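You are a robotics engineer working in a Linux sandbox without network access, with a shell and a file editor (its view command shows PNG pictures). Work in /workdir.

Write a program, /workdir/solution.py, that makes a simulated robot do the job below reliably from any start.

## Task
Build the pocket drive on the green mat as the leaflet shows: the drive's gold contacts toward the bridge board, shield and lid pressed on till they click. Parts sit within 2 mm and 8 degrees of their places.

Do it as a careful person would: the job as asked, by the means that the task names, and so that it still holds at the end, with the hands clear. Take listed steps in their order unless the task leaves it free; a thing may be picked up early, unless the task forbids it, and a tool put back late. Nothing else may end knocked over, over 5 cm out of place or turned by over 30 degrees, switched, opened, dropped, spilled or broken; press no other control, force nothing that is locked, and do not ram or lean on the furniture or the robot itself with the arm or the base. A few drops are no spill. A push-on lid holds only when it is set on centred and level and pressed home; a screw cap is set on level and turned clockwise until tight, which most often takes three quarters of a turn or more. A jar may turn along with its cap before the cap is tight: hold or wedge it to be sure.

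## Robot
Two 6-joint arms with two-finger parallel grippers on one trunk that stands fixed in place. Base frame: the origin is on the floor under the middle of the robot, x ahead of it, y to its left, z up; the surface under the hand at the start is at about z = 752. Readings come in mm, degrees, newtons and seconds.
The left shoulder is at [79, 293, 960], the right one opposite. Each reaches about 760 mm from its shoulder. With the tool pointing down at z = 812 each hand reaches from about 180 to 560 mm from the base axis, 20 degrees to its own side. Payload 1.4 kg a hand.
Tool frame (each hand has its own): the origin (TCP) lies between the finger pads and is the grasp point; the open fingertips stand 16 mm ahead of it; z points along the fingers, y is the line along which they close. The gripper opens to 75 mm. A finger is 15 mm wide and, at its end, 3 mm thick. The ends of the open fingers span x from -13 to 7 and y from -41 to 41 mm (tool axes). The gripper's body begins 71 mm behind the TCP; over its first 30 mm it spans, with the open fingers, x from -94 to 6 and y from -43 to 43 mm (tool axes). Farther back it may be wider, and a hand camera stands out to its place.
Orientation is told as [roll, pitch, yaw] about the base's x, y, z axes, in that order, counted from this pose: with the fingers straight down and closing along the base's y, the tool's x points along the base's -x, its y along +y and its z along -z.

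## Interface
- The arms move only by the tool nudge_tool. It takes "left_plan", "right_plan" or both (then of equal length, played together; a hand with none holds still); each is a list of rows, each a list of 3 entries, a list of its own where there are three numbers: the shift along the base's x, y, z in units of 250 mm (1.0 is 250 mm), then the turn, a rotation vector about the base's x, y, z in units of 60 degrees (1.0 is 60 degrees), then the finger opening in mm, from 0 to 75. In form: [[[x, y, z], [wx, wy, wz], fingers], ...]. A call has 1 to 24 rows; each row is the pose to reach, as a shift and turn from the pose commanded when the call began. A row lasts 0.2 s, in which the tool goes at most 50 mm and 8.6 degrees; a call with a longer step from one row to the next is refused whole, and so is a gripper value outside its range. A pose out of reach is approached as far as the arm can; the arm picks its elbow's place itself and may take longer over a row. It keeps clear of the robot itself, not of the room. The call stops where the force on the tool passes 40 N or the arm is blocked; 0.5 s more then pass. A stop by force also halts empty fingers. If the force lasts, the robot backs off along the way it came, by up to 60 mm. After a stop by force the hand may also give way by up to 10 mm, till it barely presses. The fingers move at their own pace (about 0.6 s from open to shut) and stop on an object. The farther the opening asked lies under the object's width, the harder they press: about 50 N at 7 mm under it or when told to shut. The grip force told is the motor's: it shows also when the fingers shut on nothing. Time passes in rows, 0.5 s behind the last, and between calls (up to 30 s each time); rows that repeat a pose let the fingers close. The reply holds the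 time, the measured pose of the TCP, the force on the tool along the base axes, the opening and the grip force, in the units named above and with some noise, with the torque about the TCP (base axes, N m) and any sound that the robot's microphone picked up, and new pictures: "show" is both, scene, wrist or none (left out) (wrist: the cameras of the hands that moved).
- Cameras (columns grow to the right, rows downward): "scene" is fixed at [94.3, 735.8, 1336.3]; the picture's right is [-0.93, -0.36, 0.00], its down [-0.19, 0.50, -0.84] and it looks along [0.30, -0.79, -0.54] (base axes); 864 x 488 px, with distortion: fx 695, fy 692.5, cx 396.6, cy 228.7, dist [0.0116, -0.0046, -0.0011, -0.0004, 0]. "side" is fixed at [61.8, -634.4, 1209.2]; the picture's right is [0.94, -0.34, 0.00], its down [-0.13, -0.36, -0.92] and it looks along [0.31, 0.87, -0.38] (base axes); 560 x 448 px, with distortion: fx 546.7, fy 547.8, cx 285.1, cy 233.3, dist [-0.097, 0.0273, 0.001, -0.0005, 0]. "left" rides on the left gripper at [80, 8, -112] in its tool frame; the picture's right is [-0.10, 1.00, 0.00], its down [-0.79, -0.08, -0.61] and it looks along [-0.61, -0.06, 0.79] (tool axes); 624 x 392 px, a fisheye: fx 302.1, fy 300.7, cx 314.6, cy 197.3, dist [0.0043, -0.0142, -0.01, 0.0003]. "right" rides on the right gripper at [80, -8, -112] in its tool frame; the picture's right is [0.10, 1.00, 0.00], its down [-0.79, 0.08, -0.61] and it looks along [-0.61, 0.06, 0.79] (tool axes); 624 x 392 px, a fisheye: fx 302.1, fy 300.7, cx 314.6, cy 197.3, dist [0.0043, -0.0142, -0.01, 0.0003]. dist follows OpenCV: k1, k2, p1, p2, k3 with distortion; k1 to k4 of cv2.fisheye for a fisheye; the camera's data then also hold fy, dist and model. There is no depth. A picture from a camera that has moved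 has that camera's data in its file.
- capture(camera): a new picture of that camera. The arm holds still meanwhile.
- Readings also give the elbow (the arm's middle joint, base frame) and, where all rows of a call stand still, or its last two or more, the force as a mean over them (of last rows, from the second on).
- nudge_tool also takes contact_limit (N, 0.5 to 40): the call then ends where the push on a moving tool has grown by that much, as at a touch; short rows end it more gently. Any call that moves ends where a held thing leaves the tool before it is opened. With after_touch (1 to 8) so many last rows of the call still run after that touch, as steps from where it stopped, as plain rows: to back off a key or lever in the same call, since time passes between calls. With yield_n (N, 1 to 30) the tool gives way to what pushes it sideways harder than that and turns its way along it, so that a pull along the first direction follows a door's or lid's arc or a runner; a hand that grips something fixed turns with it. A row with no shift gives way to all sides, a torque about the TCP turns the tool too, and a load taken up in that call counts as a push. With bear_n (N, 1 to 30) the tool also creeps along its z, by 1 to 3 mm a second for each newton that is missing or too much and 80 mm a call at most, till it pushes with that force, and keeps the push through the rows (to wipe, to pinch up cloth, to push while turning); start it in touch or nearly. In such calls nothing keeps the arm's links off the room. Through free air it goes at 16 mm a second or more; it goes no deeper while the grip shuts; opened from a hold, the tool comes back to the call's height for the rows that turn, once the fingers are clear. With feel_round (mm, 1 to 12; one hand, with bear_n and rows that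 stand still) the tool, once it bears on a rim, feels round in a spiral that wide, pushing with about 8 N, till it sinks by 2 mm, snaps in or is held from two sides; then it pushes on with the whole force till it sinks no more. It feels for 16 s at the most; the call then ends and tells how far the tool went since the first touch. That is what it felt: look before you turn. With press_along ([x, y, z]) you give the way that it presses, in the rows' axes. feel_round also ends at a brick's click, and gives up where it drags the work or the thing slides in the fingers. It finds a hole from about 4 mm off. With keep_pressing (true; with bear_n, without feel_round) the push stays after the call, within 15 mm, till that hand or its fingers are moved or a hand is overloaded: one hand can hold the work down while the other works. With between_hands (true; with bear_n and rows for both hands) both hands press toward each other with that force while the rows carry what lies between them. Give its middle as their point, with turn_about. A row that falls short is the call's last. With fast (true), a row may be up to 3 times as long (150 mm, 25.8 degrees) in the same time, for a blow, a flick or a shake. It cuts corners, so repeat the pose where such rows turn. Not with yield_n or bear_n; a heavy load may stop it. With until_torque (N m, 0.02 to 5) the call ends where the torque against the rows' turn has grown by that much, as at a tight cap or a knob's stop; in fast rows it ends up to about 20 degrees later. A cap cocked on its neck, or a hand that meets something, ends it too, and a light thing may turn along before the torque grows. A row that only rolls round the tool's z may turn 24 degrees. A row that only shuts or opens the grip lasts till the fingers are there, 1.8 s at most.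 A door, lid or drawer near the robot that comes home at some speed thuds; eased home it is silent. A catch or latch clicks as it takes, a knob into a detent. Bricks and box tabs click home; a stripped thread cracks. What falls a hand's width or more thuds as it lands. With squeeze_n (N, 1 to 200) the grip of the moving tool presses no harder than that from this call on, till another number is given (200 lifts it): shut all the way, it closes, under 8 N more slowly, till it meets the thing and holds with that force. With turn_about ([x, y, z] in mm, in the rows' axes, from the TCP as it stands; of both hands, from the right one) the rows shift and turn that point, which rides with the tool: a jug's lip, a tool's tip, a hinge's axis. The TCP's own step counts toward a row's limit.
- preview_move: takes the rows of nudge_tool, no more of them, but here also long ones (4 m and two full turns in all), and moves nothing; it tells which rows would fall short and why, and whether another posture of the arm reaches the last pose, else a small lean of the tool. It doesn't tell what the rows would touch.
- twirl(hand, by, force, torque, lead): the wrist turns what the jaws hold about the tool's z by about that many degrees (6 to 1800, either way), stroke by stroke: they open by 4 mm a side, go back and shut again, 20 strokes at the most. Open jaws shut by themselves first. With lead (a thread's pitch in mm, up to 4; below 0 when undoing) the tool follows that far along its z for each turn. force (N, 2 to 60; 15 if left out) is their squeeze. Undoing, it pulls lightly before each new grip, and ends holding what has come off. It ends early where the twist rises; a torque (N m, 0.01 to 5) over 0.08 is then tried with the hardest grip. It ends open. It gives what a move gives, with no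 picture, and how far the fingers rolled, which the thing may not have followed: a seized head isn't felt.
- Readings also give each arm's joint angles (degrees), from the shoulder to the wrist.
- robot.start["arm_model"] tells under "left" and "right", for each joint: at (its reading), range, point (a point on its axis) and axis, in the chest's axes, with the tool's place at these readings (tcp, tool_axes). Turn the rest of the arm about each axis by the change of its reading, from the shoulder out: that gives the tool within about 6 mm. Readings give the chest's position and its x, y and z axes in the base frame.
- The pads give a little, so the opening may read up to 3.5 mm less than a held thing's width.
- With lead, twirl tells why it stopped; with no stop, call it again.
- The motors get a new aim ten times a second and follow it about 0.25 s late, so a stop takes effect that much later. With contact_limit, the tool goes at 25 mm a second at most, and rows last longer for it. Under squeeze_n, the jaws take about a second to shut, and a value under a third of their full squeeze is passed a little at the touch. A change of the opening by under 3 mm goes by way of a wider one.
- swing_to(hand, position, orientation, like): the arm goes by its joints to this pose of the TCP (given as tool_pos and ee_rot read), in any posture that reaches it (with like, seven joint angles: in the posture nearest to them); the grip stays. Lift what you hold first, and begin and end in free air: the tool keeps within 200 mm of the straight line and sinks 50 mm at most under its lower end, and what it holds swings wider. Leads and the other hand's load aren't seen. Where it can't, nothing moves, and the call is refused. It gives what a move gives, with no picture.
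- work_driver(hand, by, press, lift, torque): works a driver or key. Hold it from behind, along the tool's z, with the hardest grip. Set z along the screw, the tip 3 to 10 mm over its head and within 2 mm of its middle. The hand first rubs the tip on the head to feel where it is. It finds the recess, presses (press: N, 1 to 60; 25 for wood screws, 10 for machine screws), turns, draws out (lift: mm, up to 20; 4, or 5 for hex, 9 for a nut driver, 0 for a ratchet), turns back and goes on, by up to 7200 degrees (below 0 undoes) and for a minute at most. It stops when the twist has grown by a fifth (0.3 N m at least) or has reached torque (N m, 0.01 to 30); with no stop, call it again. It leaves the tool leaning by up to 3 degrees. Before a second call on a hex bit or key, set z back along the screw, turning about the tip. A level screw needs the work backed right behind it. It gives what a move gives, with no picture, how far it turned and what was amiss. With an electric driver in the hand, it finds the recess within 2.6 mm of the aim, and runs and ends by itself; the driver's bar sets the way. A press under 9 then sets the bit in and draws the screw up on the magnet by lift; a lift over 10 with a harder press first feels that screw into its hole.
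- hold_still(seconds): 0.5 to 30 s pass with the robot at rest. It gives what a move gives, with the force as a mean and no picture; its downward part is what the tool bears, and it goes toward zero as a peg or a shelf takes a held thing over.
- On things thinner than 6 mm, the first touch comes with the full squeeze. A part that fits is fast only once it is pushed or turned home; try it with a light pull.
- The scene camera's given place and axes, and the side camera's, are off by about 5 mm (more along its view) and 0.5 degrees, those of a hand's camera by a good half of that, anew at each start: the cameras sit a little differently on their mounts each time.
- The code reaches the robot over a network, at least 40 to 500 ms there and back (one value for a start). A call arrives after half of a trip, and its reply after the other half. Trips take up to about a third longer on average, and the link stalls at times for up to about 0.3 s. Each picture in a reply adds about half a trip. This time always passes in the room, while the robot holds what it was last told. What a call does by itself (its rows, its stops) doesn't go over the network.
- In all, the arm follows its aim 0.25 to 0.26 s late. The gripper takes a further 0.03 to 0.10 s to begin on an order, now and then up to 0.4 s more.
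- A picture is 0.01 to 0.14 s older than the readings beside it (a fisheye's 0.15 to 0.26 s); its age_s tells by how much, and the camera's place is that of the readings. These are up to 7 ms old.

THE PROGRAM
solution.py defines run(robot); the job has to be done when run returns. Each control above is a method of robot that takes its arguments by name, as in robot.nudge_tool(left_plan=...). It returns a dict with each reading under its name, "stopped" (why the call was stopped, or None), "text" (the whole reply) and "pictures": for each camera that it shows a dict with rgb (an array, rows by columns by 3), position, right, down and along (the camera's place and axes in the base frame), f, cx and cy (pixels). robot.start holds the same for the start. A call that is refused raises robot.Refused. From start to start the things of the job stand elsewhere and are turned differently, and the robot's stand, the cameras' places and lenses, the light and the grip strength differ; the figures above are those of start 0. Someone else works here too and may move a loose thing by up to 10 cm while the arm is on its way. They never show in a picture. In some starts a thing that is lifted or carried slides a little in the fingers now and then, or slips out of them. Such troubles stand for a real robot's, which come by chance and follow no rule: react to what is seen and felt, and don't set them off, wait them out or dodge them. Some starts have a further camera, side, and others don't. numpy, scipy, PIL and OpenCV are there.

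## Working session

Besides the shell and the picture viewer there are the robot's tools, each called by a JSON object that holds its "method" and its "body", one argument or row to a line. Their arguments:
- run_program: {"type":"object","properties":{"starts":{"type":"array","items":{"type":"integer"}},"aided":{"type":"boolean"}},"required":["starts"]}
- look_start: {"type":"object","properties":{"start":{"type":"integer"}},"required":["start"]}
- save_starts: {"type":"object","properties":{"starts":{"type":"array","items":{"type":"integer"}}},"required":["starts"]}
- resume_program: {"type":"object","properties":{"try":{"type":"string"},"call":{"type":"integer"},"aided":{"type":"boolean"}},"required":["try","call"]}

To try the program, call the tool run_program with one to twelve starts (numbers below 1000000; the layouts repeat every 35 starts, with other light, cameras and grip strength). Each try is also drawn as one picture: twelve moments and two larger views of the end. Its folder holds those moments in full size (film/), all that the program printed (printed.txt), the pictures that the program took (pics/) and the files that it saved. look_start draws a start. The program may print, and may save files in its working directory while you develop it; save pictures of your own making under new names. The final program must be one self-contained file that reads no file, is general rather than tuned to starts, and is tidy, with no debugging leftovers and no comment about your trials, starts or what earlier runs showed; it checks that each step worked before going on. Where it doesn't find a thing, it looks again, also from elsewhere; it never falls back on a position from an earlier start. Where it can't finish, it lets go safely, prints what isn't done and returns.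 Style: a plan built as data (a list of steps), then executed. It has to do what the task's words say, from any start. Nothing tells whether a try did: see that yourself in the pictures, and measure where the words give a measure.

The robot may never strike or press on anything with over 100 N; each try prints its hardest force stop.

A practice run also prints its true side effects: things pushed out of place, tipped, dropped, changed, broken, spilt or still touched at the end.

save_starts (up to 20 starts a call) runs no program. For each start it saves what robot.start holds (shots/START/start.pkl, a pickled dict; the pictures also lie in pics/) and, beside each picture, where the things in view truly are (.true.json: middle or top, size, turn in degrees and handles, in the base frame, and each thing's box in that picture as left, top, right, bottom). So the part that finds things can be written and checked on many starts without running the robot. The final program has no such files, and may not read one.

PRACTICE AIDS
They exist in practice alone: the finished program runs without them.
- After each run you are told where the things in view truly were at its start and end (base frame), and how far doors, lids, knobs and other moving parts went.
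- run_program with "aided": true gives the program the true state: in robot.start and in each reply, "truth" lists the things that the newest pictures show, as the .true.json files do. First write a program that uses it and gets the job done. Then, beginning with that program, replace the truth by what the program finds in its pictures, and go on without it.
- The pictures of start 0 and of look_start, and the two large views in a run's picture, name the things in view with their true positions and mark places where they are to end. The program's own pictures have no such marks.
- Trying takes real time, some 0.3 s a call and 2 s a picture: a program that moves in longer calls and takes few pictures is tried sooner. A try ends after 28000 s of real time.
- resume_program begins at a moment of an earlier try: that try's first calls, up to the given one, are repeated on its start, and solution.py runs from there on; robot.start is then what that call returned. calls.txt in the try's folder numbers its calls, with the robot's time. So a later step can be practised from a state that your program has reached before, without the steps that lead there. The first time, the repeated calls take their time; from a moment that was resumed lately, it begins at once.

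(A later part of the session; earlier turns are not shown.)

```bash
cd /workdir && ls && wc -l src/*.py && cat dev/x1.py && for s in 0 2 31; do echo == $s; grep -E "LAND|STRETCH|miss" runs/013_start$s/trace.txt | head -80; done
```

```text
build.sh
dev
pics
runs
shots
solution.py
src
start0
view
   67 src/a_geom.py
   46 src/a_trace.py
  315 src/b_vision.py
  193 src/c_parts.py
  235 src/d_arm.py
  335 src/e_world.py
  221 src/f_plan.py
  341 src/g_job.py
 1753 total


def run(robot):
    import pickle
    b = Builder(robot); w = b.world
    b.survey()
    rng = np.random.default_rng(0)
    case = w.case
    arm = min(w.arms, key=lambda a: norm(a.base[:2] - case.place[:2, 3]))
    b.calibrate(arm)
    # B: landings on the mat next to the case
    room = w.free_room(w.loose[-1]); best = None
    for yaw in range(0, 360, 15):
        for d in (55, 65, 80):
            H = flat(*case.place[:2, 3], TABLE, yaw) @ flat(d, 0, 0)
            c = np.round((H[:2, 3] - w.plot.corner) / 4).astype(int)
            if room[c[0], c[1]] > 16:
                cost = d / 20 - min(arm.room(H), 35) / 10 + abs(arm.joints_for(H)[5]) / 100
                if best is None or cost < best[0]: best = (cost, H)
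    H = best[1]
    s = b.visit(arm, moved(H, (0, 0, 20)), 75.0); w.spot(s, case)
    arm.set_fingers(12.0)
    base = arm.command_for(H)
    out = H[:3, 3] - arm.base; out[2] = 0; out /= norm(out); tang = np.cross((0, 0, 1), out)
    T0 = case.place; rec = []
    for method in ("plain", "wind", "high", "windhigh"):
        for i in range(9):
            jit = np.r_[rng.uniform(-1.2, 1.2, 2), 0]
            goal = moved(base, jit - (0, 0, 4))
            hop = 18 if "high" in method else 10
            above = moved(goal, (0, 0, hop))
            rows = [moved(arm.aim, (0, 0, hop / 2)), moved(arm.aim, (0, 0, hop))]
            if "wind" in method:
                rows += [moved(above, 5 * tang + (0, 0, 2))] * 2
            rows += [above] * 2 + arm.line(above, goal, stride=11)
            arm.must_play(rows, look=True)
            s = w.see(arm); fit = w.measure(s, case, 0.2)
            if fit is None: continue
            true = T0 @ inv(fit.T) @ arm.tips
            R = np.array([out, tang, (0, 0, 1)])
            trace("LAND", method, "jit", R @ jit, "read-cmd", R @ (arm.read[:3, 3] - goal[:3, 3]), "true-H-jit", R @ (true[:3, 3] - H[:3, 3] - jit), "F", R @ arm.force)
    arm.rise(30)
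    # A: stretch
    q = arm.joints.copy(); q[0] = 35; q[4] = 90; q[5] = 0
    for elbow in (60, 48, 42, 38, 35, 32, 29, 26, 23):
        q[2] = elbow
        for lift in np.arange(30, 90, 0.1):
            q[1] = lift; q[3] = 176 - lift - elbow
            if arm.forward(q)[2, 3] < TABLE + 60: break
        top = arm.forward(q)
        if elbow == 60: arm.rise(30); arm.play(arm.arc(arm.aim, top))
        trace("STRETCH", elbow)
        arm.play(arm.line(arm.aim, top) + [top])
        arm.play(arm.line(arm.aim, moved(top, (0, 0, -15)), rows=2))
        arm.play([arm.aim])
        arm.play(arm.line(arm.aim, top, rows=2))
        if not arm.play([arm.aim]): break
== 0
1   . l 5.50 [298.4 385.4 950.6   0.2] miss [-0.9  1.5  1.7] F [ 1.5 -0.1  0.7] w 75.10 0.20 q [-16   5 102  73  90 -16]  
2   . r 7.80 [402.4  -3.7 854.1   0.3] miss [ 0.3 -0.2  0.6] F [-2.1 -1.7 -0.6] w 75.10 0.00 q [38 54 51 75 90 38] PIC 
3   . r 13.20 [374.8 -12.2 838.7  44.2] miss [-1.3 -0.6 -1.2] F [-0.7 -0.6 -0.8] w 75.10 0.00 q [43 49 63 71 91 -1] PIC 
4   . r 18.80 [420.7  -9.8 808.4 -29.5] miss [-0.7  0.2  2.4] F [-0.5  0.2  0.1] w 75.10 0.00 q [34 54 61 67 91 62] PIC 
5   . r 26.30 [470.9 -46.7 806.4  89.6] miss [-0.2 -0.7  2.1] F [1.2 0.1 0.2] w 75.10 0.00 q [ 36  63  45  74  92 -54] PIC 
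6   . r 29.50 [470.4 -47.5 814.7  89.4] miss [-0.9 -0.  -1.9] F [ 0.4 -0.7  0.1] w 75.10 0.00 q [ 36  63  43  77  92 -54]  
7   . r 33.40 [ 311.1 -380.3  943.6   -0.6] miss [ 1.9 -0.8  0. ] F [-0.2 -0.1 -0.7] w 75.10 0.10 q [-16   5 102  72  90 -16]  
8   . l 35.70 [354.6 233.  870.4 -15.2] miss [0.5 0.8 2.2] F [-0.1 -0.2  0.8] w 75.10 0.00 q [ 14  20 103  57  90  -2] PIC 
9   . l 38.20 [358.5 248.5 868.2 -14.6] miss [0.4 0.8 1.4] F [-0.5 -0.3  1.1] w 75.10 0.10 q [ 11  20 104  58  88  -4] PIC 
10   . l 42.50 [362.7 277.6 820.   59.5] miss [-0.7  0.3  1.4] F [-0.5  0.2  1.7] w 75.10 0.10 q [ -3  21 114  46  88  57] PIC 
11   . l 46.80 [414.  -14.2 806.3 -14.6] miss [-0.1 -0.3  1.7] F [-2.8  2.6  0.5] w 75.10 0.10 q [39 66 41 74 88 24] PIC 
12   . l 51.10 [253.4 247.2 819.9 -14.9] miss [ 1.5 -0.2  1.5] F [ 0.5 -0.7  1.2] w 75.10 0.10 q [ 15   5 136  41  89   1] PIC 
13   . l 52.50 [251.8 246.9 829.8 -15.1] miss [-0.2 -0.2 -0.7] F [-0.3 -0.4 -1.2] w 75.10 0.10 q [ 16   3 135  43  89   1]  
14   . l 54.30 [304.1 386.5 951.4  -0.3] miss [-0.8  0.2 -0.8] F [-1.8 -0.5 -0.5] w 75.10 0.00 q [-16   5 103  72  90 -16]  
15   . r 59.50 [328.7  56.4 826.  135. ] miss [-1.1  0.1  0.4] F [-1.3 -2.7  1.3] w 75.10 0.10 q [ 58  46  71  65  91 -77]  
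16   . r 61.00 [330.2  56.1 771.9 135. ] miss [ 0.1 -0.6  1.6] F [-1.3  1.   0.5] w 75.10 0.10 q [ 58  51  76  56  91 -77] PIC 
17   . r 63.60 [330.9  56.4 771.1 135. ] miss [ 0.7 -0.6  1. ] F [-0.1  0.8  1.2] w 12.30 0.10 q [ 58  51  76  56  92 -77]  
18   . r 65.40 [330.2  55.5 752.2 135. ] miss [ 0.2 -0.8  6. ] F [-1.6 -0.1  8.9] w 12.30 0.10 q [ 58  53  77  53  92 -77] PIC 
18 LAND plain jit [-0.24 -0.6   0.  ] read-cmd [-0.55 -0.61  5.95] true-H-jit [-0.25 -0.86  0.74] F [-1.05  1.22  8.9 ]
19   . r 67.70 [328.8  53.9 752.8 135.2] miss [-0.1 -1.4  6.1] F [-0.7  1.5  8.8] w 12.10 0.10 q [ 58  52  78  53  92 -77] PIC 
19 LAND plain jit [-1.59  0.18  0.  ] read-cmd [-1.17 -0.77  6.06] true-H-jit [-0.75 -1.88  0.72] F [0.77 1.46 8.8 ]
20   . r 70.10 [332.3  56.9 752.8 135. ] miss [ 1.1 -0.4  5.9] F [-1.4  0.2  9.9] w 12.30 0.20 q [ 58  53  76  53  92 -77] PIC 
20 LAND plain jit [ 1.24 -0.    0.  ] read-cmd [ 0.39 -1.12  5.85] true-H-jit [ 0.91 -1.22  0.62] F [-0.69  1.24  9.9 ]
21   . r 72.40 [330.   56.2 752.4 135.1] miss [ 0.  -1.2  5.6] F [-0.7  1.8 10.2] w 12.30 0.10 q [ 58  53  77  53  92 -77] PIC 
21 LAND plain jit [0.59 0.13 0.  ] read-cmd [-0.91 -0.73  5.56] true-H-jit [-0.19 -1.52  0.74] F [ 1.01  1.64 10.2 ]
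22   . r 74.60 [330.9  56.5 753.  135.1] miss [ 0.6 -1.4  5.8] F [-2.8 -2.2  8. ] w 12.40 0.50 q [ 58  53  77  53  92 -77] PIC 
22 LAND plain jit [0.9  0.55 0.  ] read-cmd [-0.76 -1.28  5.76] true-H-jit [-0.34 -1.87  0.75] F [-3.44  0.91  8.  ]
23   . r 76.80 [331.2  53.6 753.  134.9] miss [ 0.4 -1.9  6. ] F [-1.3  3.5 10.3] w 12.10 0.00 q [ 58  53  77  53  92 -77] PIC 
23 LAND plain jit [-0.49 -1.32  0.  ] read-cmd [-1.25 -1.46  5.96] true-H-jit [-0.74 -1.63  0.85] F [ 2.01  3.15 10.3 ]
24   . r 79.40 [331.1  55.5 752.8 135. ] miss [ 0.5 -0.4  5.9] F [-0.5  2.2 10.5] w 12.10 0.20 q [ 58  53  77  53  92 -77] PIC 
24 LAND plain jit [-0.37 -1.36  0.  ] read-cmd [ 0.   -0.66  5.86] true-H-jit [ 0.64 -1.49  0.74] F [ 1.45  1.73 10.5 ]
25   . r 81.70 [331.5  54.7 752.8 134.8] miss [ 0.7 -1.3  5.9] F [0.1 1.7 9.9] w 12.10 0.10 q [ 58  53  77  53  92 -77] PIC 
25 LAND plain jit [-0.29 -0.91  0.  ] read-cmd [-0.57 -1.32  5.86] true-H-jit [ 0.05 -1.96  0.68] F [1.42 0.95 9.9 ]
26   . r 84.00 [332.   56.7 753.  134.9] miss [ 1.  -0.3  6.1] F [-0.2  1.5  9.1] w 12.10 0.60 q [ 58  53  76  53  92 -77] PIC 
26 LAND plain jit [ 0.61 -0.63  0.  ] read-cmd [ 0.36 -0.99  6.06] true-H-jit [ 0.78 -2.01  0.72] F [1.08 1.06 9.1 ]
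27   . r 86.80 [330.3  56.6 752.6 134.9] miss [0.4 0.2 6. ] F [-1.5  0.5  8.4] w 12.10 0.50 q [ 58  53  77  53  92 -76] PIC 
27 LAND wind jit [-0.44  0.27  0.  ] read-cmd [ 0.39 -0.26  5.96] true-H-jit [ 0.79 -0.61  0.53] F [-0.51  1.5   8.4 ]
28   . r 89.50 [328.8  55.5 752.6 134.9] miss [ 0.1 -0.6  5.9] F [-2.4 -0.5  9.9] w 12.10 0.10 q [ 58  53  77  53  92 -76] PIC 
28 LAND wind jit [-1.4   0.36  0.  ] read-cmd [-0.4  -0.39  5.86] true-H-jit [ 0.08 -0.39  0.58] F [-1.85  1.61  9.9 ]
29   . r 92.40 [330.5  57.5 752.9 134.9] miss [ 0.4 -0.1  6. ] F [-1.6  0.3  9.3] w 12.30 0.80 q [ 58  53  76  53  92 -76] PIC 
29 LAND wind jit [ 0.53 -0.11  0.  ] read-cmd [ 0.1  -0.37  5.95] true-H-jit [ 0.7  -0.61  0.65] F [-0.73  1.46  9.3 ]
30   . r 95.00 [329.7  56.3 752.9 134.9] miss [-0.5 -0.6  6.2] F [-0.7  2.3 10.8] w 12.40 0.00 q [ 58  53  77  53  92 -76] PIC 
30 LAND wind jit [-0.06 -0.39  0.  ] read-cmd [-0.78  0.08  6.16] true-H-jit [-0.28 -0.09  0.78] F [ 1.41  1.95 10.8 ]
31   . r 97.90 [331.1  58.  752.5 134.9] miss [ 0.1 -0.4  5.9] F [-1.  -0.1  9.8] w 12.40 0.00 q [ 58  53  76  53  92 -76] PIC 
31 LAND wind jit [ 1.64 -0.26  0.  ] read-cmd [-0.27 -0.29  5.86] true-H-jit [ 0.32 -0.42  0.75] F [-0.68  0.74  9.8 ]
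32   . r 100.70 [330.8  57.5 752.9 135. ] miss [ 0.5 -0.1  6. ] F [-2.7  0.6  9.4] w 12.40 0.10 q [ 58  53  76  53  92 -76] PIC 
32 LAND wind jit [ 0.56 -0.14  0.  ] read-cmd [ 0.24 -0.47  5.96] true-H-jit [ 0.78 -0.52  0.71] F [-1.15  2.52  9.4 ]
33   . r 103.30 [330.   56.6 752.8 135. ] miss [-0.2 -0.3  6. ] F [-2.7 -2.2 10.1] w 12.40 0.50 q [ 58  53  77  53  92 -76] PIC 
33 LAND wind jit [ 0.06 -0.52  0.  ] read-cmd [-0.4  -0.04  5.96] true-H-jit [ 0.09 -0.72  0.78] F [-3.38  0.83 10.1 ]
34   . r 106.00 [329.6  56.5 752.7 134.8] miss [ 0.3 -1.   5.9] F [-1.4 -1.9  9.1] w 12.20 0.10 q [ 58  53  77  53  92 -76] PIC 
34 LAND wind jit [-0.1   1.02  0.  ] read-cmd [-0.57 -0.85  5.86] true-H-jit [-0.05 -1.23  0.64] F [-2.36 -0.03  9.1 ]
35   . r 108.60 [330.1  55.6 752.4 134.9] miss [ 0.  -1.1  5.6] F [-0.9  2.6 12.5] w 12.20 0.10 q [ 58  53  77  53  92 -76] PIC 
35 LAND wind jit [-0.33 -0.32  0.  ] read-cmd [-0.86 -0.65  5.56] true-H-jit [-0.04 -0.96  0.63] F [ 1.53  2.29 12.5 ]
36   . r 111.20 [330.3  58.8 753.  134.9] miss [0.3 0.5 5.9] F [-0.9 -1.   9.9] w 12.20 0.60 q [ 58  53  76  53  92 -76] PIC 
36 LAND high jit [0.72 0.59 0.  ] read-cmd [0.55 0.02 5.86] true-H-jit [ 1.12 -1.67  0.6 ] F [-1.34  0.11  9.9 ]
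37   . r 114.00 [332.7  56.  753.1 134.9] miss [ 0.5 -0.1  6.3] F [-1.9  0.   7.5] w 12.20 0.60 q [ 58  53  76  53  92 -76] PIC 
37 LAND high jit [ 0.36 -1.04  0.  ] read-cmd [ 0.27 -0.47  6.26] true-H-jit [ 0.73 -1.25  0.65] F [-1.15  1.52  7.5 ]
38   . r 116.60 [332.4  56.6 752.7 135. ] miss [1.9 0.2 6.2] F [ 0.6  2.5 10.3] w 12.20 0.10 q [ 58  53  76  53  92 -76] PIC 
38 LAND high jit [-0.24 -0.39  0.  ] read-cmd [ 1.29 -1.35  6.16] true-H-jit [ 1.88 -2.1   0.65] F [ 2.36  1.03 10.3 ]
39   . r 119.30 [331.3  56.2 752.3 135. ] miss [ 0.7 -0.3  5.8] F [-1.7 -1.6  9.8] w 12.10 0.20 q [ 58  53  77  53  92 -76] PIC 
39 LAND high jit [-0.17 -0.42  0.  ] read-cmd [ 0.14 -0.72  5.76] true-H-jit [ 0.94 -1.87  0.7 ] F [-2.3   0.39  9.8 ]
40   . r 121.90 [331.6  57.9 752.8 135.1] miss [1.  0.1 5.9] F [-0.8 -0.7 11.4] w 12.10 0.70 q [ 58  53  76  53  92 -76] PIC 
40 LAND high jit [0.59 0.77 0.  ] read-cmd [ 0.67 -0.8   5.86] true-H-jit [ 1.41 -2.73  0.71] F [-1.04  0.22 11.4 ]
41   . r 124.90 [331.7  57.1 752.8 135.2] miss [0.9 0.4 6. ] F [-1.5 -2.1  8.8] w 12.50 0.40 q [ 58  53  76  53  92 -76] PIC 
41 LAND high jit [-0.16  0.7   0.  ] read-cmd [ 0.88 -0.51  5.96] true-H-jit [ 1.52 -2.47  0.58] F [-2.58 -0.07  8.8 ]
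42   . r 127.80 [331.1  56.9 752.6 135.2] miss [ 0.8 -0.2  5.9] F [-1.1 -0.2 10.1] w 12.50 0.80 q [ 58  53  77  53  92 -76] PIC 
42 LAND high jit [0.03 1.28 0.  ] read-cmd [ 0.3  -0.75  5.86] true-H-jit [ 0.88 -2.85  0.68] F [-0.82  0.76 10.1 ]
43   . r 130.40 [333.1  55.2 753.  134.8] miss [ 1.  -0.4  6.3] F [-1.4  1.4  9.6] w 12.70 0.00 q [ 58  53  77  53  92 -76] PIC 
43 LAND high jit [-0.08 -0.93  0.  ] read-cmd [ 0.29 -1.02  6.26] true-H-jit [ 0.68 -1.27  0.8 ] F [0.27 1.96 9.6 ]
44   . r 133.10 [331.4  55.5 752.5 135.1] miss [ 0.6 -0.6  6. ] F [-0.1  0.9 10.1] w 12.10 0.60 q [ 58  53  77  53  92 -76] PIC 
44 LAND high jit [-0.3  -1.36  0.  ] read-cmd [-0.09 -0.79  5.96] true-H-jit [ 0.26 -1.09  0.63] F [ 0.66  0.62 10.1 ]
45   . r 136.10 [330.4  55.6 752.6 135.2] miss [ 0.9 -0.6  6. ] F [-2.3 -2.5  8.2] w 12.10 0.10 q [ 58  53  77  53  92 -76] PIC 
45 LAND windhigh jit [-0.91 -0.19  0.  ] read-cmd [ 0.04 -1.04  5.96] true-H-jit [ 0.35 -1.28  0.59] F [-3.38  0.33  8.2 ]
46   . r 139.40 [329.9  57.7 752.8 135.1] miss [ 0.2 -0.1  6.1] F [-1.5 -1.1  7.7] w 12.10 0.70 q [ 58  53  76  53  92 -76] PIC 
46 LAND windhigh jit [0.5  0.52 0.  ] read-cmd [ 0.02 -0.24  6.06] true-H-jit [ 0.42 -1.05  0.7 ] F [-1.78  0.53  7.7 ]
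47   . r 142.20 [329.5  55.6 752.8 135. ] miss [-0.3 -0.1  6.2] F [0.6 3.8 9.8] w 12.10 0.20 q [ 58  53  77  53  92 -76] PIC 
47 LAND windhigh jit [-1.25 -0.13  0.  ] read-cmd [-0.27  0.13  6.16] true-H-jit [ 0.22 -0.21  0.62] F [3.39 1.81 9.8 ]
48   . r 145.20 [330.3  55.4 752.3 135.1] miss [ 0.3 -1.1  5.8] F [-2.4 -2.3  8.4] w 12.10 0.80 q [ 58  53  77  53  92 -76] PIC 
48 LAND windhigh jit [-0.72 -0.25  0.  ] read-cmd [-0.71 -0.9   5.76] true-H-jit [ 0.11 -1.07  0.71] F [-3.28  0.53  8.4 ]
49   . r 148.20 [329.7  57.1 752.5 135. ] miss [ 0.5 -0.6  5.6] F [-2.1 -0.5 10.8] w 12.40 0.30 q [ 58  53  77  53  92 -76] PIC 
== 2
1   . l 6.30 [300.4 379.4 947.1  -0.1] miss [ 0.4 -0.6 -1.9] F [ 2.8  1.4 -0.1] w 75.30 0.10 q [-15   6 103  72  90 -16]  
2   . r 8.90 [334.2 -40.1 858.6  44.5] miss [-1.8 -1.3  0.4] F [-0.8 -0.6  1. ] w 74.80 0.00 q [44 38 78 64 90 -1] PIC 
3   . r 12.50 [314.4 -48.8 857.3  45.4] miss [-1.8 -1.7 -0.8] F [2.4 2.6 0.9] w 74.80 0.10 q [45 34 85 61 90  0] PIC 
4   . r 17.30 [302.9 -44.4 811.4 120. ] miss [-0.2 -1.5  0.8] F [0.7 0.9 0.2] w 74.80 0.10 q [ 54  29 104  47  91 -62] PIC 
5   . r 23.10 [332.4 -39.5 810.9  45.7] miss [-0.4 -0.2  1.1] F [-0.6 -0.2  0.6] w 74.80 0.10 q [44 40 86 54 90  2] PIC 
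6   . r 26.80 [334.7 -38.7 820.9  45.9] miss [ 0.3 -0.3 -2.1] F [-0.4 -0.4  0. ] w 74.80 0.10 q [44 39 85 55 90  2]  
7   . r 29.90 [ 295.2 -382.3  947.2    3.4] miss [ 0.4  0.8 -1.1] F [-1.9  1.6 -1.2] w 74.80 0.00 q [-16   5 103  72  90 -15]  
< truncated lines 178-205 >
...s [-0.6  0.8  5.3] F [ 0.6 -0.7 10.2] w 12.40 0.00 q [29 42 99 39 90 64] PIC 
28 LAND plain jit [-0.   -0.95  0.  ] read-cmd [-0.02  1.06  5.29] true-H-jit [0.92 0.83 1.72] F [ 0.08 -0.92 10.2 ]
29   . r 112.90 [362.5 -84.3 753.6 -30.3] miss [-0.2  0.5  5.3] F [-1.1 -1.4 10.5] w 12.40 0.20 q [29 42 98 40 90 64] PIC 
29 LAND plain jit [ 0.77 -0.43  0.  ] read-cmd [0.11 0.49 5.29] true-H-jit [1.06 0.22 1.76] F [-1.71 -0.5  10.5 ]
30   . r 115.90 [359.7 -83.6 753.5 -30.4] miss [-1.6  1.7  5.2] F [-2.2 -1.4 11.5] w 12.40 0.30 q [29 41 99 39 89 64] PIC 
30 LAND wind jit [-0.5   0.13  0.  ] read-cmd [-0.38  2.3   5.19] true-H-jit [0.44 2.71 1.57] F [-2.6   0.14 11.5 ]
31   . r 119.20 [358.6 -84.7 753.4 -30.3] miss [-1.6  0.7  5.1] F [ 0.8  0.3 11.8] w 12.40 0.10 q [ 29  41 100  39  89  64] PIC 
31 LAND wind jit [-1.45 -0.08  0.  ] read-cmd [-0.88  1.48  5.09] true-H-jit [0.   2.05 1.77] F [ 0.83 -0.22 11.8 ]
32   . r 122.30 [360.3 -83.1 754.  -30.4] miss [-1.4  1.   5.5] F [ 0.7 -0.4 10.6] w 12.40 0.10 q [29 42 99 39 90 64] PIC 
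32 LAND wind jit [0.54 0.05 0.  ] read-cmd [-0.57  1.63  5.49] true-H-jit [0.37 1.89 1.59] F [ 0.34 -0.73 10.6 ]
33   . r 125.30 [359.3 -83.8 753.4 -30.4] miss [-2.4  1.1  5.2] F [-2.9 -1.4 10.2] w 12.40 0.10 q [29 41 99 39 90 64] PIC 
33 LAND wind jit [ 0.06 -0.39  0.  ] read-cmd [-1.29  2.32  5.19] true-H-jit [-0.51  2.67  1.56] F [-3.17  0.54 10.2 ]
34   . r 128.50 [361.7 -82.7 753.5 -30.3] miss [-0.7  0.7  5.2] F [-2.5 -0.9 10. ] w 12.40 0.10 q [29 42 98 40 90 64] PIC 
34 LAND wind jit [1.64 0.25 0.  ] read-cmd [-0.17  0.99  5.19] true-H-jit [0.8  1.65 1.76] F [-2.56  0.72 10.  ]
35   . r 131.40 [360.5 -82.7 753.5 -30.2] miss [-1.1  1.3  5.2] F [-0.9 -0.6 10.1] w 12.40 0.20 q [29 42 99 39 90 64] PIC 
35 LAND wind jit [0.57 0.04 0.  ] read-cmd [-0.19  1.71  5.19] true-H-jit [0.55 2.32 1.7 ] F [-1.08  0.03 10.1 ]
36   . r 134.60 [360.3 -84.1 753.4 -30.4] miss [-1.2  0.7  5.1] F [-1.3 -0.7 11.8] w 12.40 0.00 q [29 42 99 39 89 64] PIC 
36 LAND wind jit [ 0.21 -0.48  0.  ] read-cmd [-0.53  1.28  5.09] true-H-jit [0.42 1.75 1.69] F [-1.46  0.18 11.8 ]
37   . r 137.70 [359.5 -82.5 754.2 -30.3] miss [-0.9  1.6  5.7] F [1.3 0.7 9.4] w 12.40 0.10 q [29 41 99 39 89 64] PIC 
37 LAND wind jit [-0.4   0.94  0.  ] read-cmd [0.17 1.82 5.69] true-H-jit [1.14 2.54 1.72] F [ 1.46 -0.18  9.4 ]
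38   . r 140.70 [360.8 -83.7 753.5 -30.4] miss [-0.4  1.1  5.4] F [ 1.6  0.1 12.3] w 12.40 0.00 q [28 42 99 39 89 64] PIC 
38 LAND wind jit [-0.21 -0.41  0.  ] read-cmd [0.32 1.1  5.39] true-H-jit [1.25 1.92 1.73] F [ 1.36 -0.85 12.3 ]
39   . r 143.40 [360.  -82.6 753.7 -30.2] miss [-1.   0.8  5.5] F [-1.9 -2.3 10.1] w 12.50 0.20 q [29 42 99 39 90 64] PIC 
39 LAND high jit [0.52 0.78 0.  ] read-cmd [-0.32  1.25  5.49] true-H-jit [ 0.47 -0.25  1.64] F [-2.88 -0.77 10.1 ]
40   . r 146.30 [362.4 -85.1 753.5 -30.5] miss [-0.8  1.4  5.4] F [ 0.7 -0.2 12.2] w 12.40 0.00 q [29 42 98 39 90 64] PIC 
40 LAND high jit [ 0.65 -0.88  0.  ] read-cmd [0.15 1.63 5.39] true-H-jit [0.98 1.29 1.65] F [ 0.45 -0.57 12.2 ]
41   . r 149.10 [360.4 -84.9 753.2 -30.4] miss [-1.4  0.8  5. ] F [-0.8 -1.2 11.4] w 12.50 0.10 q [29 42 99 39 90 64] PIC 
41 LAND high jit [-0.11 -0.45  0.  ] read-cmd [-0.68  1.46  4.99] true-H-jit [0.33 0.91 1.56] F [-1.35 -0.51 11.4 ]
42   . r 151.80 [360.6 -84.5 753.5 -30.3] miss [-1.5  1.2  5. ] F [ 0.7  0.1 12.1] w 12.40 0.10 q [29 41 99 39 90 64] PIC 
42 LAND high jit [-0.04 -0.45  0.  ] read-cmd [-0.56  1.82  4.99] true-H-jit [0.52 0.75 1.67] F [ 0.63 -0.33 12.1 ]
43   . r 154.80 [360.5 -84.4 753.8 -30.3] miss [-1.5  0.3  5.2] F [-0.8 -1.3 10.4] w 12.40 0.10 q [29 42 99 39 90 64] PIC 
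43 LAND high jit [0.33 0.91 0.  ] read-cmd [-1.03  1.11  5.19] true-H-jit [-0.29 -0.51  1.71] F [-1.41 -0.59 10.4 ]
44   . r 157.60 [360.9 -84.5 753.3 -30.4] miss [-0.7  1.5  4.9] F [-1.7 -1.5 12.2] w 12.50 0.70 q [29 42 99 39 90 64] PIC 
44 LAND high jit [-0.36  0.62  0.  ] read-cmd [0.31 1.58 4.89] true-H-jit [ 1.1  -0.04  1.72] F [-2.26 -0.23 12.2 ]
45   . r 160.50 [361.8 -84.2 754.2 -30.4] miss [0.5 1.3 5.6] F [-2.2 -1.6  8.3] w 12.40 0.10 q [29 42 98 39 90 64] PIC 
45 LAND high jit [-0.35  1.23  0.  ] read-cmd [1.16 0.74 5.59] true-H-jit [ 1.96 -0.32  1.68] F [-2.72 -0.03  8.3 ]
46   . r 163.40 [361.4 -84.4 753.6 -30.4] miss [-1.2  2.   5.4] F [ 1.1 -1.3 10.8] w 12.40 0.40 q [29 42 99 39 90 64] PIC 
46 LAND high jit [ 0.2  -0.91  0.  ] read-cmd [0.2  2.31 5.39] true-H-jit [1.   1.79 1.69] F [ 0.14 -1.7  10.8 ]
47   . r 166.60 [361.4 -84.2 753.6 -30.3] miss [-1.1  2.2  5.4] F [ 0.5  0.4 11.4] w 12.40 0.20 q [29 42 99 39 90 64] PIC 
47 LAND high jit [ 0.12 -1.39  0.  ] read-cmd [0.41 2.45 5.39] true-H-jit [1.22 2.07 1.59] F [ 0.64  0.04 11.4 ]
48   . r 169.90 [360.8 -84.4 753.4 -30.5] miss [-0.3  1.7  5.2] F [-0.5  0.  11.4] w 12.40 0.30 q [29 42 99 39 90 64] PIC 
48 LAND windhigh jit [-0.81 -0.45  0.  ] read-cmd [0.73 1.55 5.19] true-H-jit [1.43 1.78 1.64] F [-0.41  0.29 11.4 ]
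49   . r 173.00 [359.9 -82.  753.7 -30.3] miss [-1.1  2.2  5.4] F [-0.3 -0.5 11.6] w 12.40 0.00 q [29 42 99 39 89 64] PIC 
49 LAND windhigh jit [0.32 0.65 0.  ] read-cmd [0.38 2.4  5.39] true-H-jit [1.26 2.82 1.62] F [-0.53 -0.23 11.6 ]
50   . r 176.20 [359.  -84.4 753.4 -30.3] miss [-1.5  1.2  5.1] F [-0.7 -0.7 10.5] w 12.40 0.10 q [29 41 99 39 90 64] PIC 
50 LAND windhigh jit [-1.15 -0.5   0.  ] read-cmd [-0.48  1.87  5.09] true-H-jit [0.46 2.38 1.66] F [-0.98 -0.16 10.5 ]
== 31
1   . l 6.20 [296.1 383.3 953.3   0.1] miss [ 1.4  1.1 -0.4] F [2.5 0.2 0.5] w 75.30 0.00 q [-16   6 102  72  90 -16]  
2   . r 9.00 [285.  -15.9 852.9  44.8] miss [0.7 0.4 1.5] F [ 0.1 -0.9  0.4] w 74.70 0.10 q [51 33 87 60 90  6] PIC 
3   . r 12.50 [294.6  -2.5 803.   45.2] miss [ 0.9 -0.6  0.6] F [ 0.  -0.3  1.6] w 74.70 0.00 q [51 40 88 53 88  6] PIC 
4   . r 16.50 [300.9  -7.6 812.   49.2] miss [ 0.8 -1.3 -2.5] F [ 0.   1.1 -1.2] w 74.70 0.10 q [51 39 87 55 88  6]  
5   . r 20.10 [ 307.9 -395.4  946.2    4.3] miss [ 1.8 -1.2 -3.1] F [ 0.7 -0.3 -1.3] w 74.70 0.10 q [-16   6 103  72  90 -16]  
6   . l 23.20 [473.5 155.4 862.4 -30.2] miss [-0.7  0.5  2.3] F [-1.1 -0.1  0.6] w 75.30 0.00 q [ 21  54  49  77  90 -10] PIC 
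7   . l 27.30 [283.5 -44.8 859.  -60.1] miss [-1.1 -1.2  0.9] F [-0.6 -0.7  1.3] w 75.30 0.00 q [58 46 64 72 90 -3] PIC 
8   . l 31.60 [306.3 -26.4 810.5  14.9] miss [-0.5  0.7  0.1] F [ 1.8 -2.9  0.1] w 75.30 0.00 q [47 42 83 58 90 59] PIC 
9   . l 37.40 [512.4 183.1 826.1  89.9] miss [-0.5  0.2  1.3] F [-0.4 -0.2  0.4] w 75.30 0.00 q [ 9 48 69 66 88 96] PIC 
10   . l 41.70 [437.9  29.3 811.4  45.4] miss [ 0.7 -1.8  1. ] F [-0.7 -0.4  0.5] w 75.30 0.00 q [30 52 64 66 88 73] PIC 
11   . l 44.10 [437.9  30.2 819.2  45.4] miss [ 0.5 -1.1 -2.4] F [ 0.  -0.3 -1.4] w 75.30 0.10 q [30 52 63 68 88 73]  
12   . l 47.30 [311.  383.  949.5   3.1] miss [ 1.8 -1.   0.1] F [2.5 0.7 0.5] w 75.30 0.00 q [-16   5 102  72  90 -15]  
13   . r 51.40 [338.9 -27.2 771.5   0.2] miss [0.4 0.4 0.2] F [ 0.3 -1.3  1.3] w 74.70 0.00 q [41 43 90 48 87 45] PIC 
14   . r 54.20 [331.9 -20.1 772.2   0.2] miss [0.2 1.1 0.1] F [-1.9 -2.4  0.6] w 12.40 0.00 q [41 43 90 48 87 45]  
15   . r 56.30 [338.9 -28.8 753.   -0.1] miss [-0.  -0.2  5.5] F [ 0.9  0.1 11.3] w 12.40 0.60 q [39 46 91 45 87 44] PIC 
15 LAND plain jit [-0.15 -0.63  0.  ] read-cmd [-0.13 -0.08  5.45] true-H-jit [ 0.67 -0.27  1.85] F [ 0.71 -0.56 11.3 ]
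16   . r 58.90 [336.7 -29.4 753.6  -0.5] miss [-0.7 -0.2  5.3] F [ 3.1  0.3 12.5] w 12.40 0.10 q [39 46 91 45 87 44] PIC 
16 LAND plain jit [-1.6  -0.06  0.  ] read-cmd [-0.6   0.34  5.26] true-H-jit [ 0.11 -0.77  1.8 ] F [ 2.43 -1.95 12.5 ]
17   . r 61.60 [339.8 -27.1 753.8  -0.6] miss [0.  0.6 5.4] F [-1.4 -1.4  9.8] w 12.40 0.30 q [40 46 90 45 87 44] PIC 
17 LAND plain jit [1.23 0.18 0.  ] read-cmd [0.47 0.42 5.35] true-H-jit [ 1.22 -0.66  1.85] F [-1.98 -0.03  9.8 ]
18   . r 64.20 [339.5 -27.8 753.8  -0.7] miss [0.3 0.3 5.3] F [-1.5 -1.6  9.1] w 12.40 0.20 q [39 46 90 45 87 44] PIC 
18 LAND plain jit [0.57 0.22 0.  ] read-cmd [0.48 0.01 5.25] true-H-jit [ 1.09 -0.68  1.87] F [-2.19 -0.1   9.1 ]
19   . r 66.80 [338.  -26.9 753.5  -0.5] miss [-0.6  0.6  5. ] F [-1.3 -1.9 10.1] w 12.50 0.20 q [40 46 90 45 87 44] PIC 
19 LAND plain jit [0.8  0.67 0.  ] read-cmd [-0.01  0.91  4.96] true-H-jit [ 0.6  -0.55  1.95] F [-2.26 -0.45 10.1 ]
20   . r 69.60 [339.2 -29.9 754.   -0.9] miss [-0.4  0.5  5.2] F [ 0.8  1.4 12.6] w 12.40 0.20 q [39 46 90 45 87 44] PIC 
20 LAND plain jit [-0.29 -1.38  0.  ] read-cmd [0.06 0.67 5.16] true-H-jit [0.86 1.36 1.89] F [ 1.55  0.44 12.6 ]
21   . r 72.20 [338.1 -28.1 754.2  -0.7] miss [-0.2  0.8  5.5] F [0.3 0.7 9.7] w 12.40 0.10 q [39 46 90 45 87 44] PIC 
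21 LAND plain jit [-0.17 -1.4   0.  ] read-cmd [0.38 0.71 5.46] true-H-jit [0.98 1.33 1.88] F [0.7  0.29 9.7 ]
22   . r 74.80 [337.4 -27.8 753.8  -0.7] miss [-0.4  0.9  5.3] F [ 1.1 -0.1 11.7] w 12.40 0.00 q [39 46 90 45 87 44] PIC 
22 LAND plain jit [-0.15 -0.94  0.  ] read-cmd [0.36 0.96 5.26] true-H-jit [1.28 0.84 1.94] F [ 0.72 -0.84 11.7 ]
23   . r 77.50 [338.5 -27.6 754.3  -0.6] miss [-0.3  0.6  5.6] F [ 0.3 -0.6  9.7] w 12.40 0.30 q [39 46 90 45 87 44] PIC 
23 LAND plain jit [ 0.69 -0.54  0.  ] read-cmd [0.15 0.63 5.56] true-H-jit [0.99 0.38 2.02] F [-0.2  -0.64  9.7 ]
24   . r 80.60 [336.5 -27.4 753.7  -0.8] miss [-1.   1.1  5.2] F [ 1.2 -0.2 10.8] w 12.40 0.00 q [39 46 91 45 87 44] PIC 
24 LAND wind jit [-0.47  0.2   0.  ] read-cmd [0.08 1.52 5.16] true-H-jit [0.72 2.26 1.89] F [ 0.72 -0.98 10.8 ]
25   . r 83.70 [335.7 -28.2 753.9  -0.8] miss [-0.4  0.6  5.3] F [-1.5 -1.   9.4] w 12.40 0.10 q [39 46 91 45 87 44] PIC 
25 LAND wind jit [-1.44  0.14  0.  ] read-cmd [0.14 0.65 5.26] true-H-jit [0.69 1.85 1.91] F [-1.77  0.33  9.4 ]
26   . r 86.80 [336.1 -26.6 754.1  -0.7] miss [-1.2  0.6  5.5] F [-0.9 -0.6  9.2] w 12.40 0.10 q [39 46 90 45 87 44] PIC 
26 LAND wind jit [ 0.54 -0.03  0.  ] read-cmd [-0.42  1.25  5.46] true-H-jit [0.26 2.18 1.95] F [-1.06  0.2   9.2 ]
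27   . r 90.00 [336.8 -26.4 754.   -0.6] miss [-0.6  1.6  5.5] F [ 1.1  0.6 11.5] w 12.40 0.10 q [39 46 90 45 87 44] PIC 
27 LAND wind jit [ 0.   -0.39  0.  ] read-cmd [0.74 1.57 5.46] true-H-jit [1.44 2.44 1.88] F [ 1.21 -0.34 11.5 ]
28   . r 93.00 [337.6 -25.1 754.   -0.8] miss [-0.7  1.5  5.6] F [ 1.3  0.9 10.7] w 12.40 0.10 q [39 46 90 45 87 44] PIC 
28 LAND wind jit [ 1.66 -0.01  0.  ] read-cmd [0.6  1.55 5.56] true-H-jit [1.2  2.61 1.78] F [ 1.56 -0.26 10.7 ]
29   . r 95.90 [336.1 -26.2 753.8  -0.7] miss [-1.2  1.1  5.5] F [-1.2 -1.9  9.7] w 12.40 0.10 q [39 46 90 45 87 44] PIC 
29 LAND wind jit [ 0.57 -0.05  0.  ] read-cmd [-0.12  1.65  5.46] true-H-jit [0.39 2.68 1.86] F [-2.19 -0.52  9.7 ]
30   . r 98.90 [336.  -27.1 753.6  -0.6] miss [-1.3  0.9  5.2] F [ 0.  -0.4 11.6] w 12.40 0.00 q [39 46 91 45 87 44] PIC 
30 LAND wind jit [ 0.14 -0.51  0.  ] read-cmd [-0.3   1.58  5.16] true-H-jit [0.47 2.38 1.91] F [-0.28 -0.29 11.6 ]
31   . r 101.90 [335.5 -25.9 753.9  -0.7] miss [-0.8  1.3  5.2] F [ 0.1 -1.  12.2] w 12.40 0.10 q [40 46 91 45 87 44] PIC 
31 LAND wind jit [-0.26  0.99  0.  ] read-cmd [0.36 1.5  5.16] true-H-jit [0.95 2.11 1.83] F [-0.63 -0.79 12.2 ]
32   . r 105.10 [336.7 -27.2 754.3  -0.7] miss [-0.5  1.2  5.6] F [-0.3 -0.6  9.6] w 12.40 0.10 q [39 46 90 45 87 44] PIC 
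32 LAND wind jit [-0.27 -0.37  0.  ] read-cmd [0.45 1.25 5.56] true-H-jit [0.94 2.31 1.98] F [-0.63 -0.22  9.6 ]
33   . r 108.00 [336.4 -25.6 753.8  -0.5] miss [-0.4  1.2  5.5] F [-0.9 -1.5  9.2] w 12.40 0.00 q [40 46 90 45 87 44] PIC 
33 LAND high jit [0.63 0.69 0.  ] read-cmd [0.54 1.17 5.46] true-H-jit [1.   0.88 1.84] F [-1.69 -0.45  9.2 ]
34   . r 110.70 [338.  -27.5 754.   -0.8] miss [-0.7  1.5  5.6] F [-0.6 -0.1  8.5] w 12.40 0.20 q [39 46 90 45 87 44] PIC 
34 LAND high jit [ 0.51 -0.97  0.  ] read-cmd [0.54 1.56 5.56] true-H-jit [1.15 2.4  1.9 ] F [-0.5   0.35  8.5 ]
35   . r 113.60 [336.5 -26.4 753.6  -0.6] miss [-0.7  1.9  5.3] F [ 1.1  0.7 11.3] w 12.40 0.20 q [40 46 90 45 87 44] PIC 
35 LAND high jit [-0.18 -0.43  0.  ] read-cmd [0.79 1.86 5.26] true-H-jit [1.55 1.82 1.85] F [ 1.28 -0.27 11.3 ]
36   . r 116.40 [337.1 -27.4 754.   -0.7] miss [-0.9  1.3  5.4] F [-0.4 -0.9  8.5] w 12.40 0.20 q [39 46 90 45 87 44] PIC 
36 LAND high jit [-0.11 -0.44  0.  ] read-cmd [0.28 1.6  5.36] true-H-jit [0.88 1.78 1.92] F [-0.91 -0.37  8.5 ]
37   . r 119.50 [337.3 -26.1 753.8  -0.6] miss [0.1 1.2 5.3] F [ 0.7  0.4 10.8] w 12.40 0.00 q [40 46 90 45 87 44] PIC 
37 LAND high jit [0.47 0.85 0.  ] read-cmd [0.94 0.82 5.26] true-H-jit [1.67 0.37 1.95] F [ 0.78 -0.2  10.8 ]
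38   . r 122.40 [336.  -28.1 753.9  -0.7] miss [-1.3  0.3  5.2] F [ 0.1 -0.4 11. ] w 12.40 0.00 q [40 46 91 45 87 44] PIC 
38 LAND high jit [-0.26  0.67  0.  ] read-cmd [-0.76  1.1   5.16] true-H-jit [-0.06  0.6   1.94] F [-0.21 -0.36 11.  ]
39   . r 125.30 [336.4 -27.4 753.9  -0.7] miss [-0.7  0.5  5.2] F [-1.7 -1.4  9.8] w 12.40 0.00 q [40 46 91 45 87 44] PIC 
39 LAND high jit [-0.16  1.27  0.  ] read-cmd [-0.16  0.79  5.16] true-H-jit [ 0.6  -0.05  1.96] F [-2.19  0.18  9.8 ]
40   . r 128.40 [338.4 -28.4 754.1  -0.9] miss [-0.5  1.1  5.4] F [ 0.4 -0.3  9.8] w 12.40 0.00 q [39 46 90 45 87 44] PIC 
40 LAND high jit [ 0.06 -0.93  0.  ] read-cmd [0.36 1.16 5.36] true-H-jit [0.94 1.75 1.86] F [ 0.08 -0.49  9.8 ]
41   . r 131.30 [337.7 -28.3 754.   -0.7] miss [-0.4  0.8  5.4] F [-0.7  0.3  9.6] w 12.40 0.10 q [39 46 90 45 87 44] PIC 
41 LAND high jit [-0.09 -1.39  0.  ] read-cmd [0.31 0.84 5.36] true-H-jit [0.88 1.88 1.96] F [-0.29  0.7   9.6 ]
42   . r 134.70 [335.6 -27.1 753.8  -0.7] miss [-0.9  1.5  5.3] F [-0.1  0.3  8.8] w 12.40 0.00 q [39 46 91 45 87 44] PIC 
42 LAND windhigh jit [-0.87 -0.33  0.  ] read-cmd [0.42 1.68 5.26] true-H-jit [1.18 2.46 1.89] F [0.14 0.28 8.8 ]
43   . r 138.20 [335.3 -26.5 753.9  -0.7] miss [-1.7  0.5  5.3] F [-1.6 -0.4 10. ] w 12.40 0.00 q [40 46 91 45 87 44] PIC 
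43 LAND windhigh jit [0.41 0.59 0.  ] read-cmd [-0.83  1.58  5.26] true-H-jit [-0.41  2.69  1.93] F [-1.42  0.83 10.  ]
44   . r 141.50 [335.5 -28.3 754.   -0.7] miss [-0.4  0.5  5.5] F [-0.1 -0.4 11.4] w 12.40 0.00 q [39 46 91 45 87 44] PIC 
44 LAND windhigh jit [-1.21 -0.32  0.  ] read-cmd [0.06 0.69 5.46] true-H-jit [0.87 1.63 1.88] F [-0.35 -0.22 11.4 ]
45   . r 144.90 [335.9 -27.4 754.   -0.6] miss [-0.9  1.   5.5] F [ 0.9 -0.1 10.5] w 12.40 0.10 q [39 46 91 45 87 44] PIC 
45 LAND windhigh jit [-0.67 -0.36  0.  ] read-cmd [0.02 1.35 5.46] true-H-jit [0.59 2.09 1.94] F [ 0.57 -0.7  10.5 ]
46   . r 148.30 [335.7 -26.1 753.7  -0.8] miss [-0.4  1.7  5.3] F [-1.1 -0.4  9.1] w 12.40 0.00 q [40 46 90 45 87 44] PIC 
46 LAND windhigh jit [-0.57  0.82  0.  ] read-cmd [0.87 1.48 5.26] true-H-jit [1.33 2.63 1.97] F [-1.07  0.48  9.1 ]
47   . r 151.60 [334.5 -26.3 753.7  -0.7] miss [-1.7  1.   5.2] F [ 1.   0.  12.5] w 12.40 0.00 q [40 46 91 45 87 44] PIC 
47 LAND windhigh jit [-0.06  0.63  0.  ] read-cmd [-0.49  1.94  5.16] true-H-jit [0.13 2.54 1.88] F [ 0.72 -0.7  12.5 ]
```

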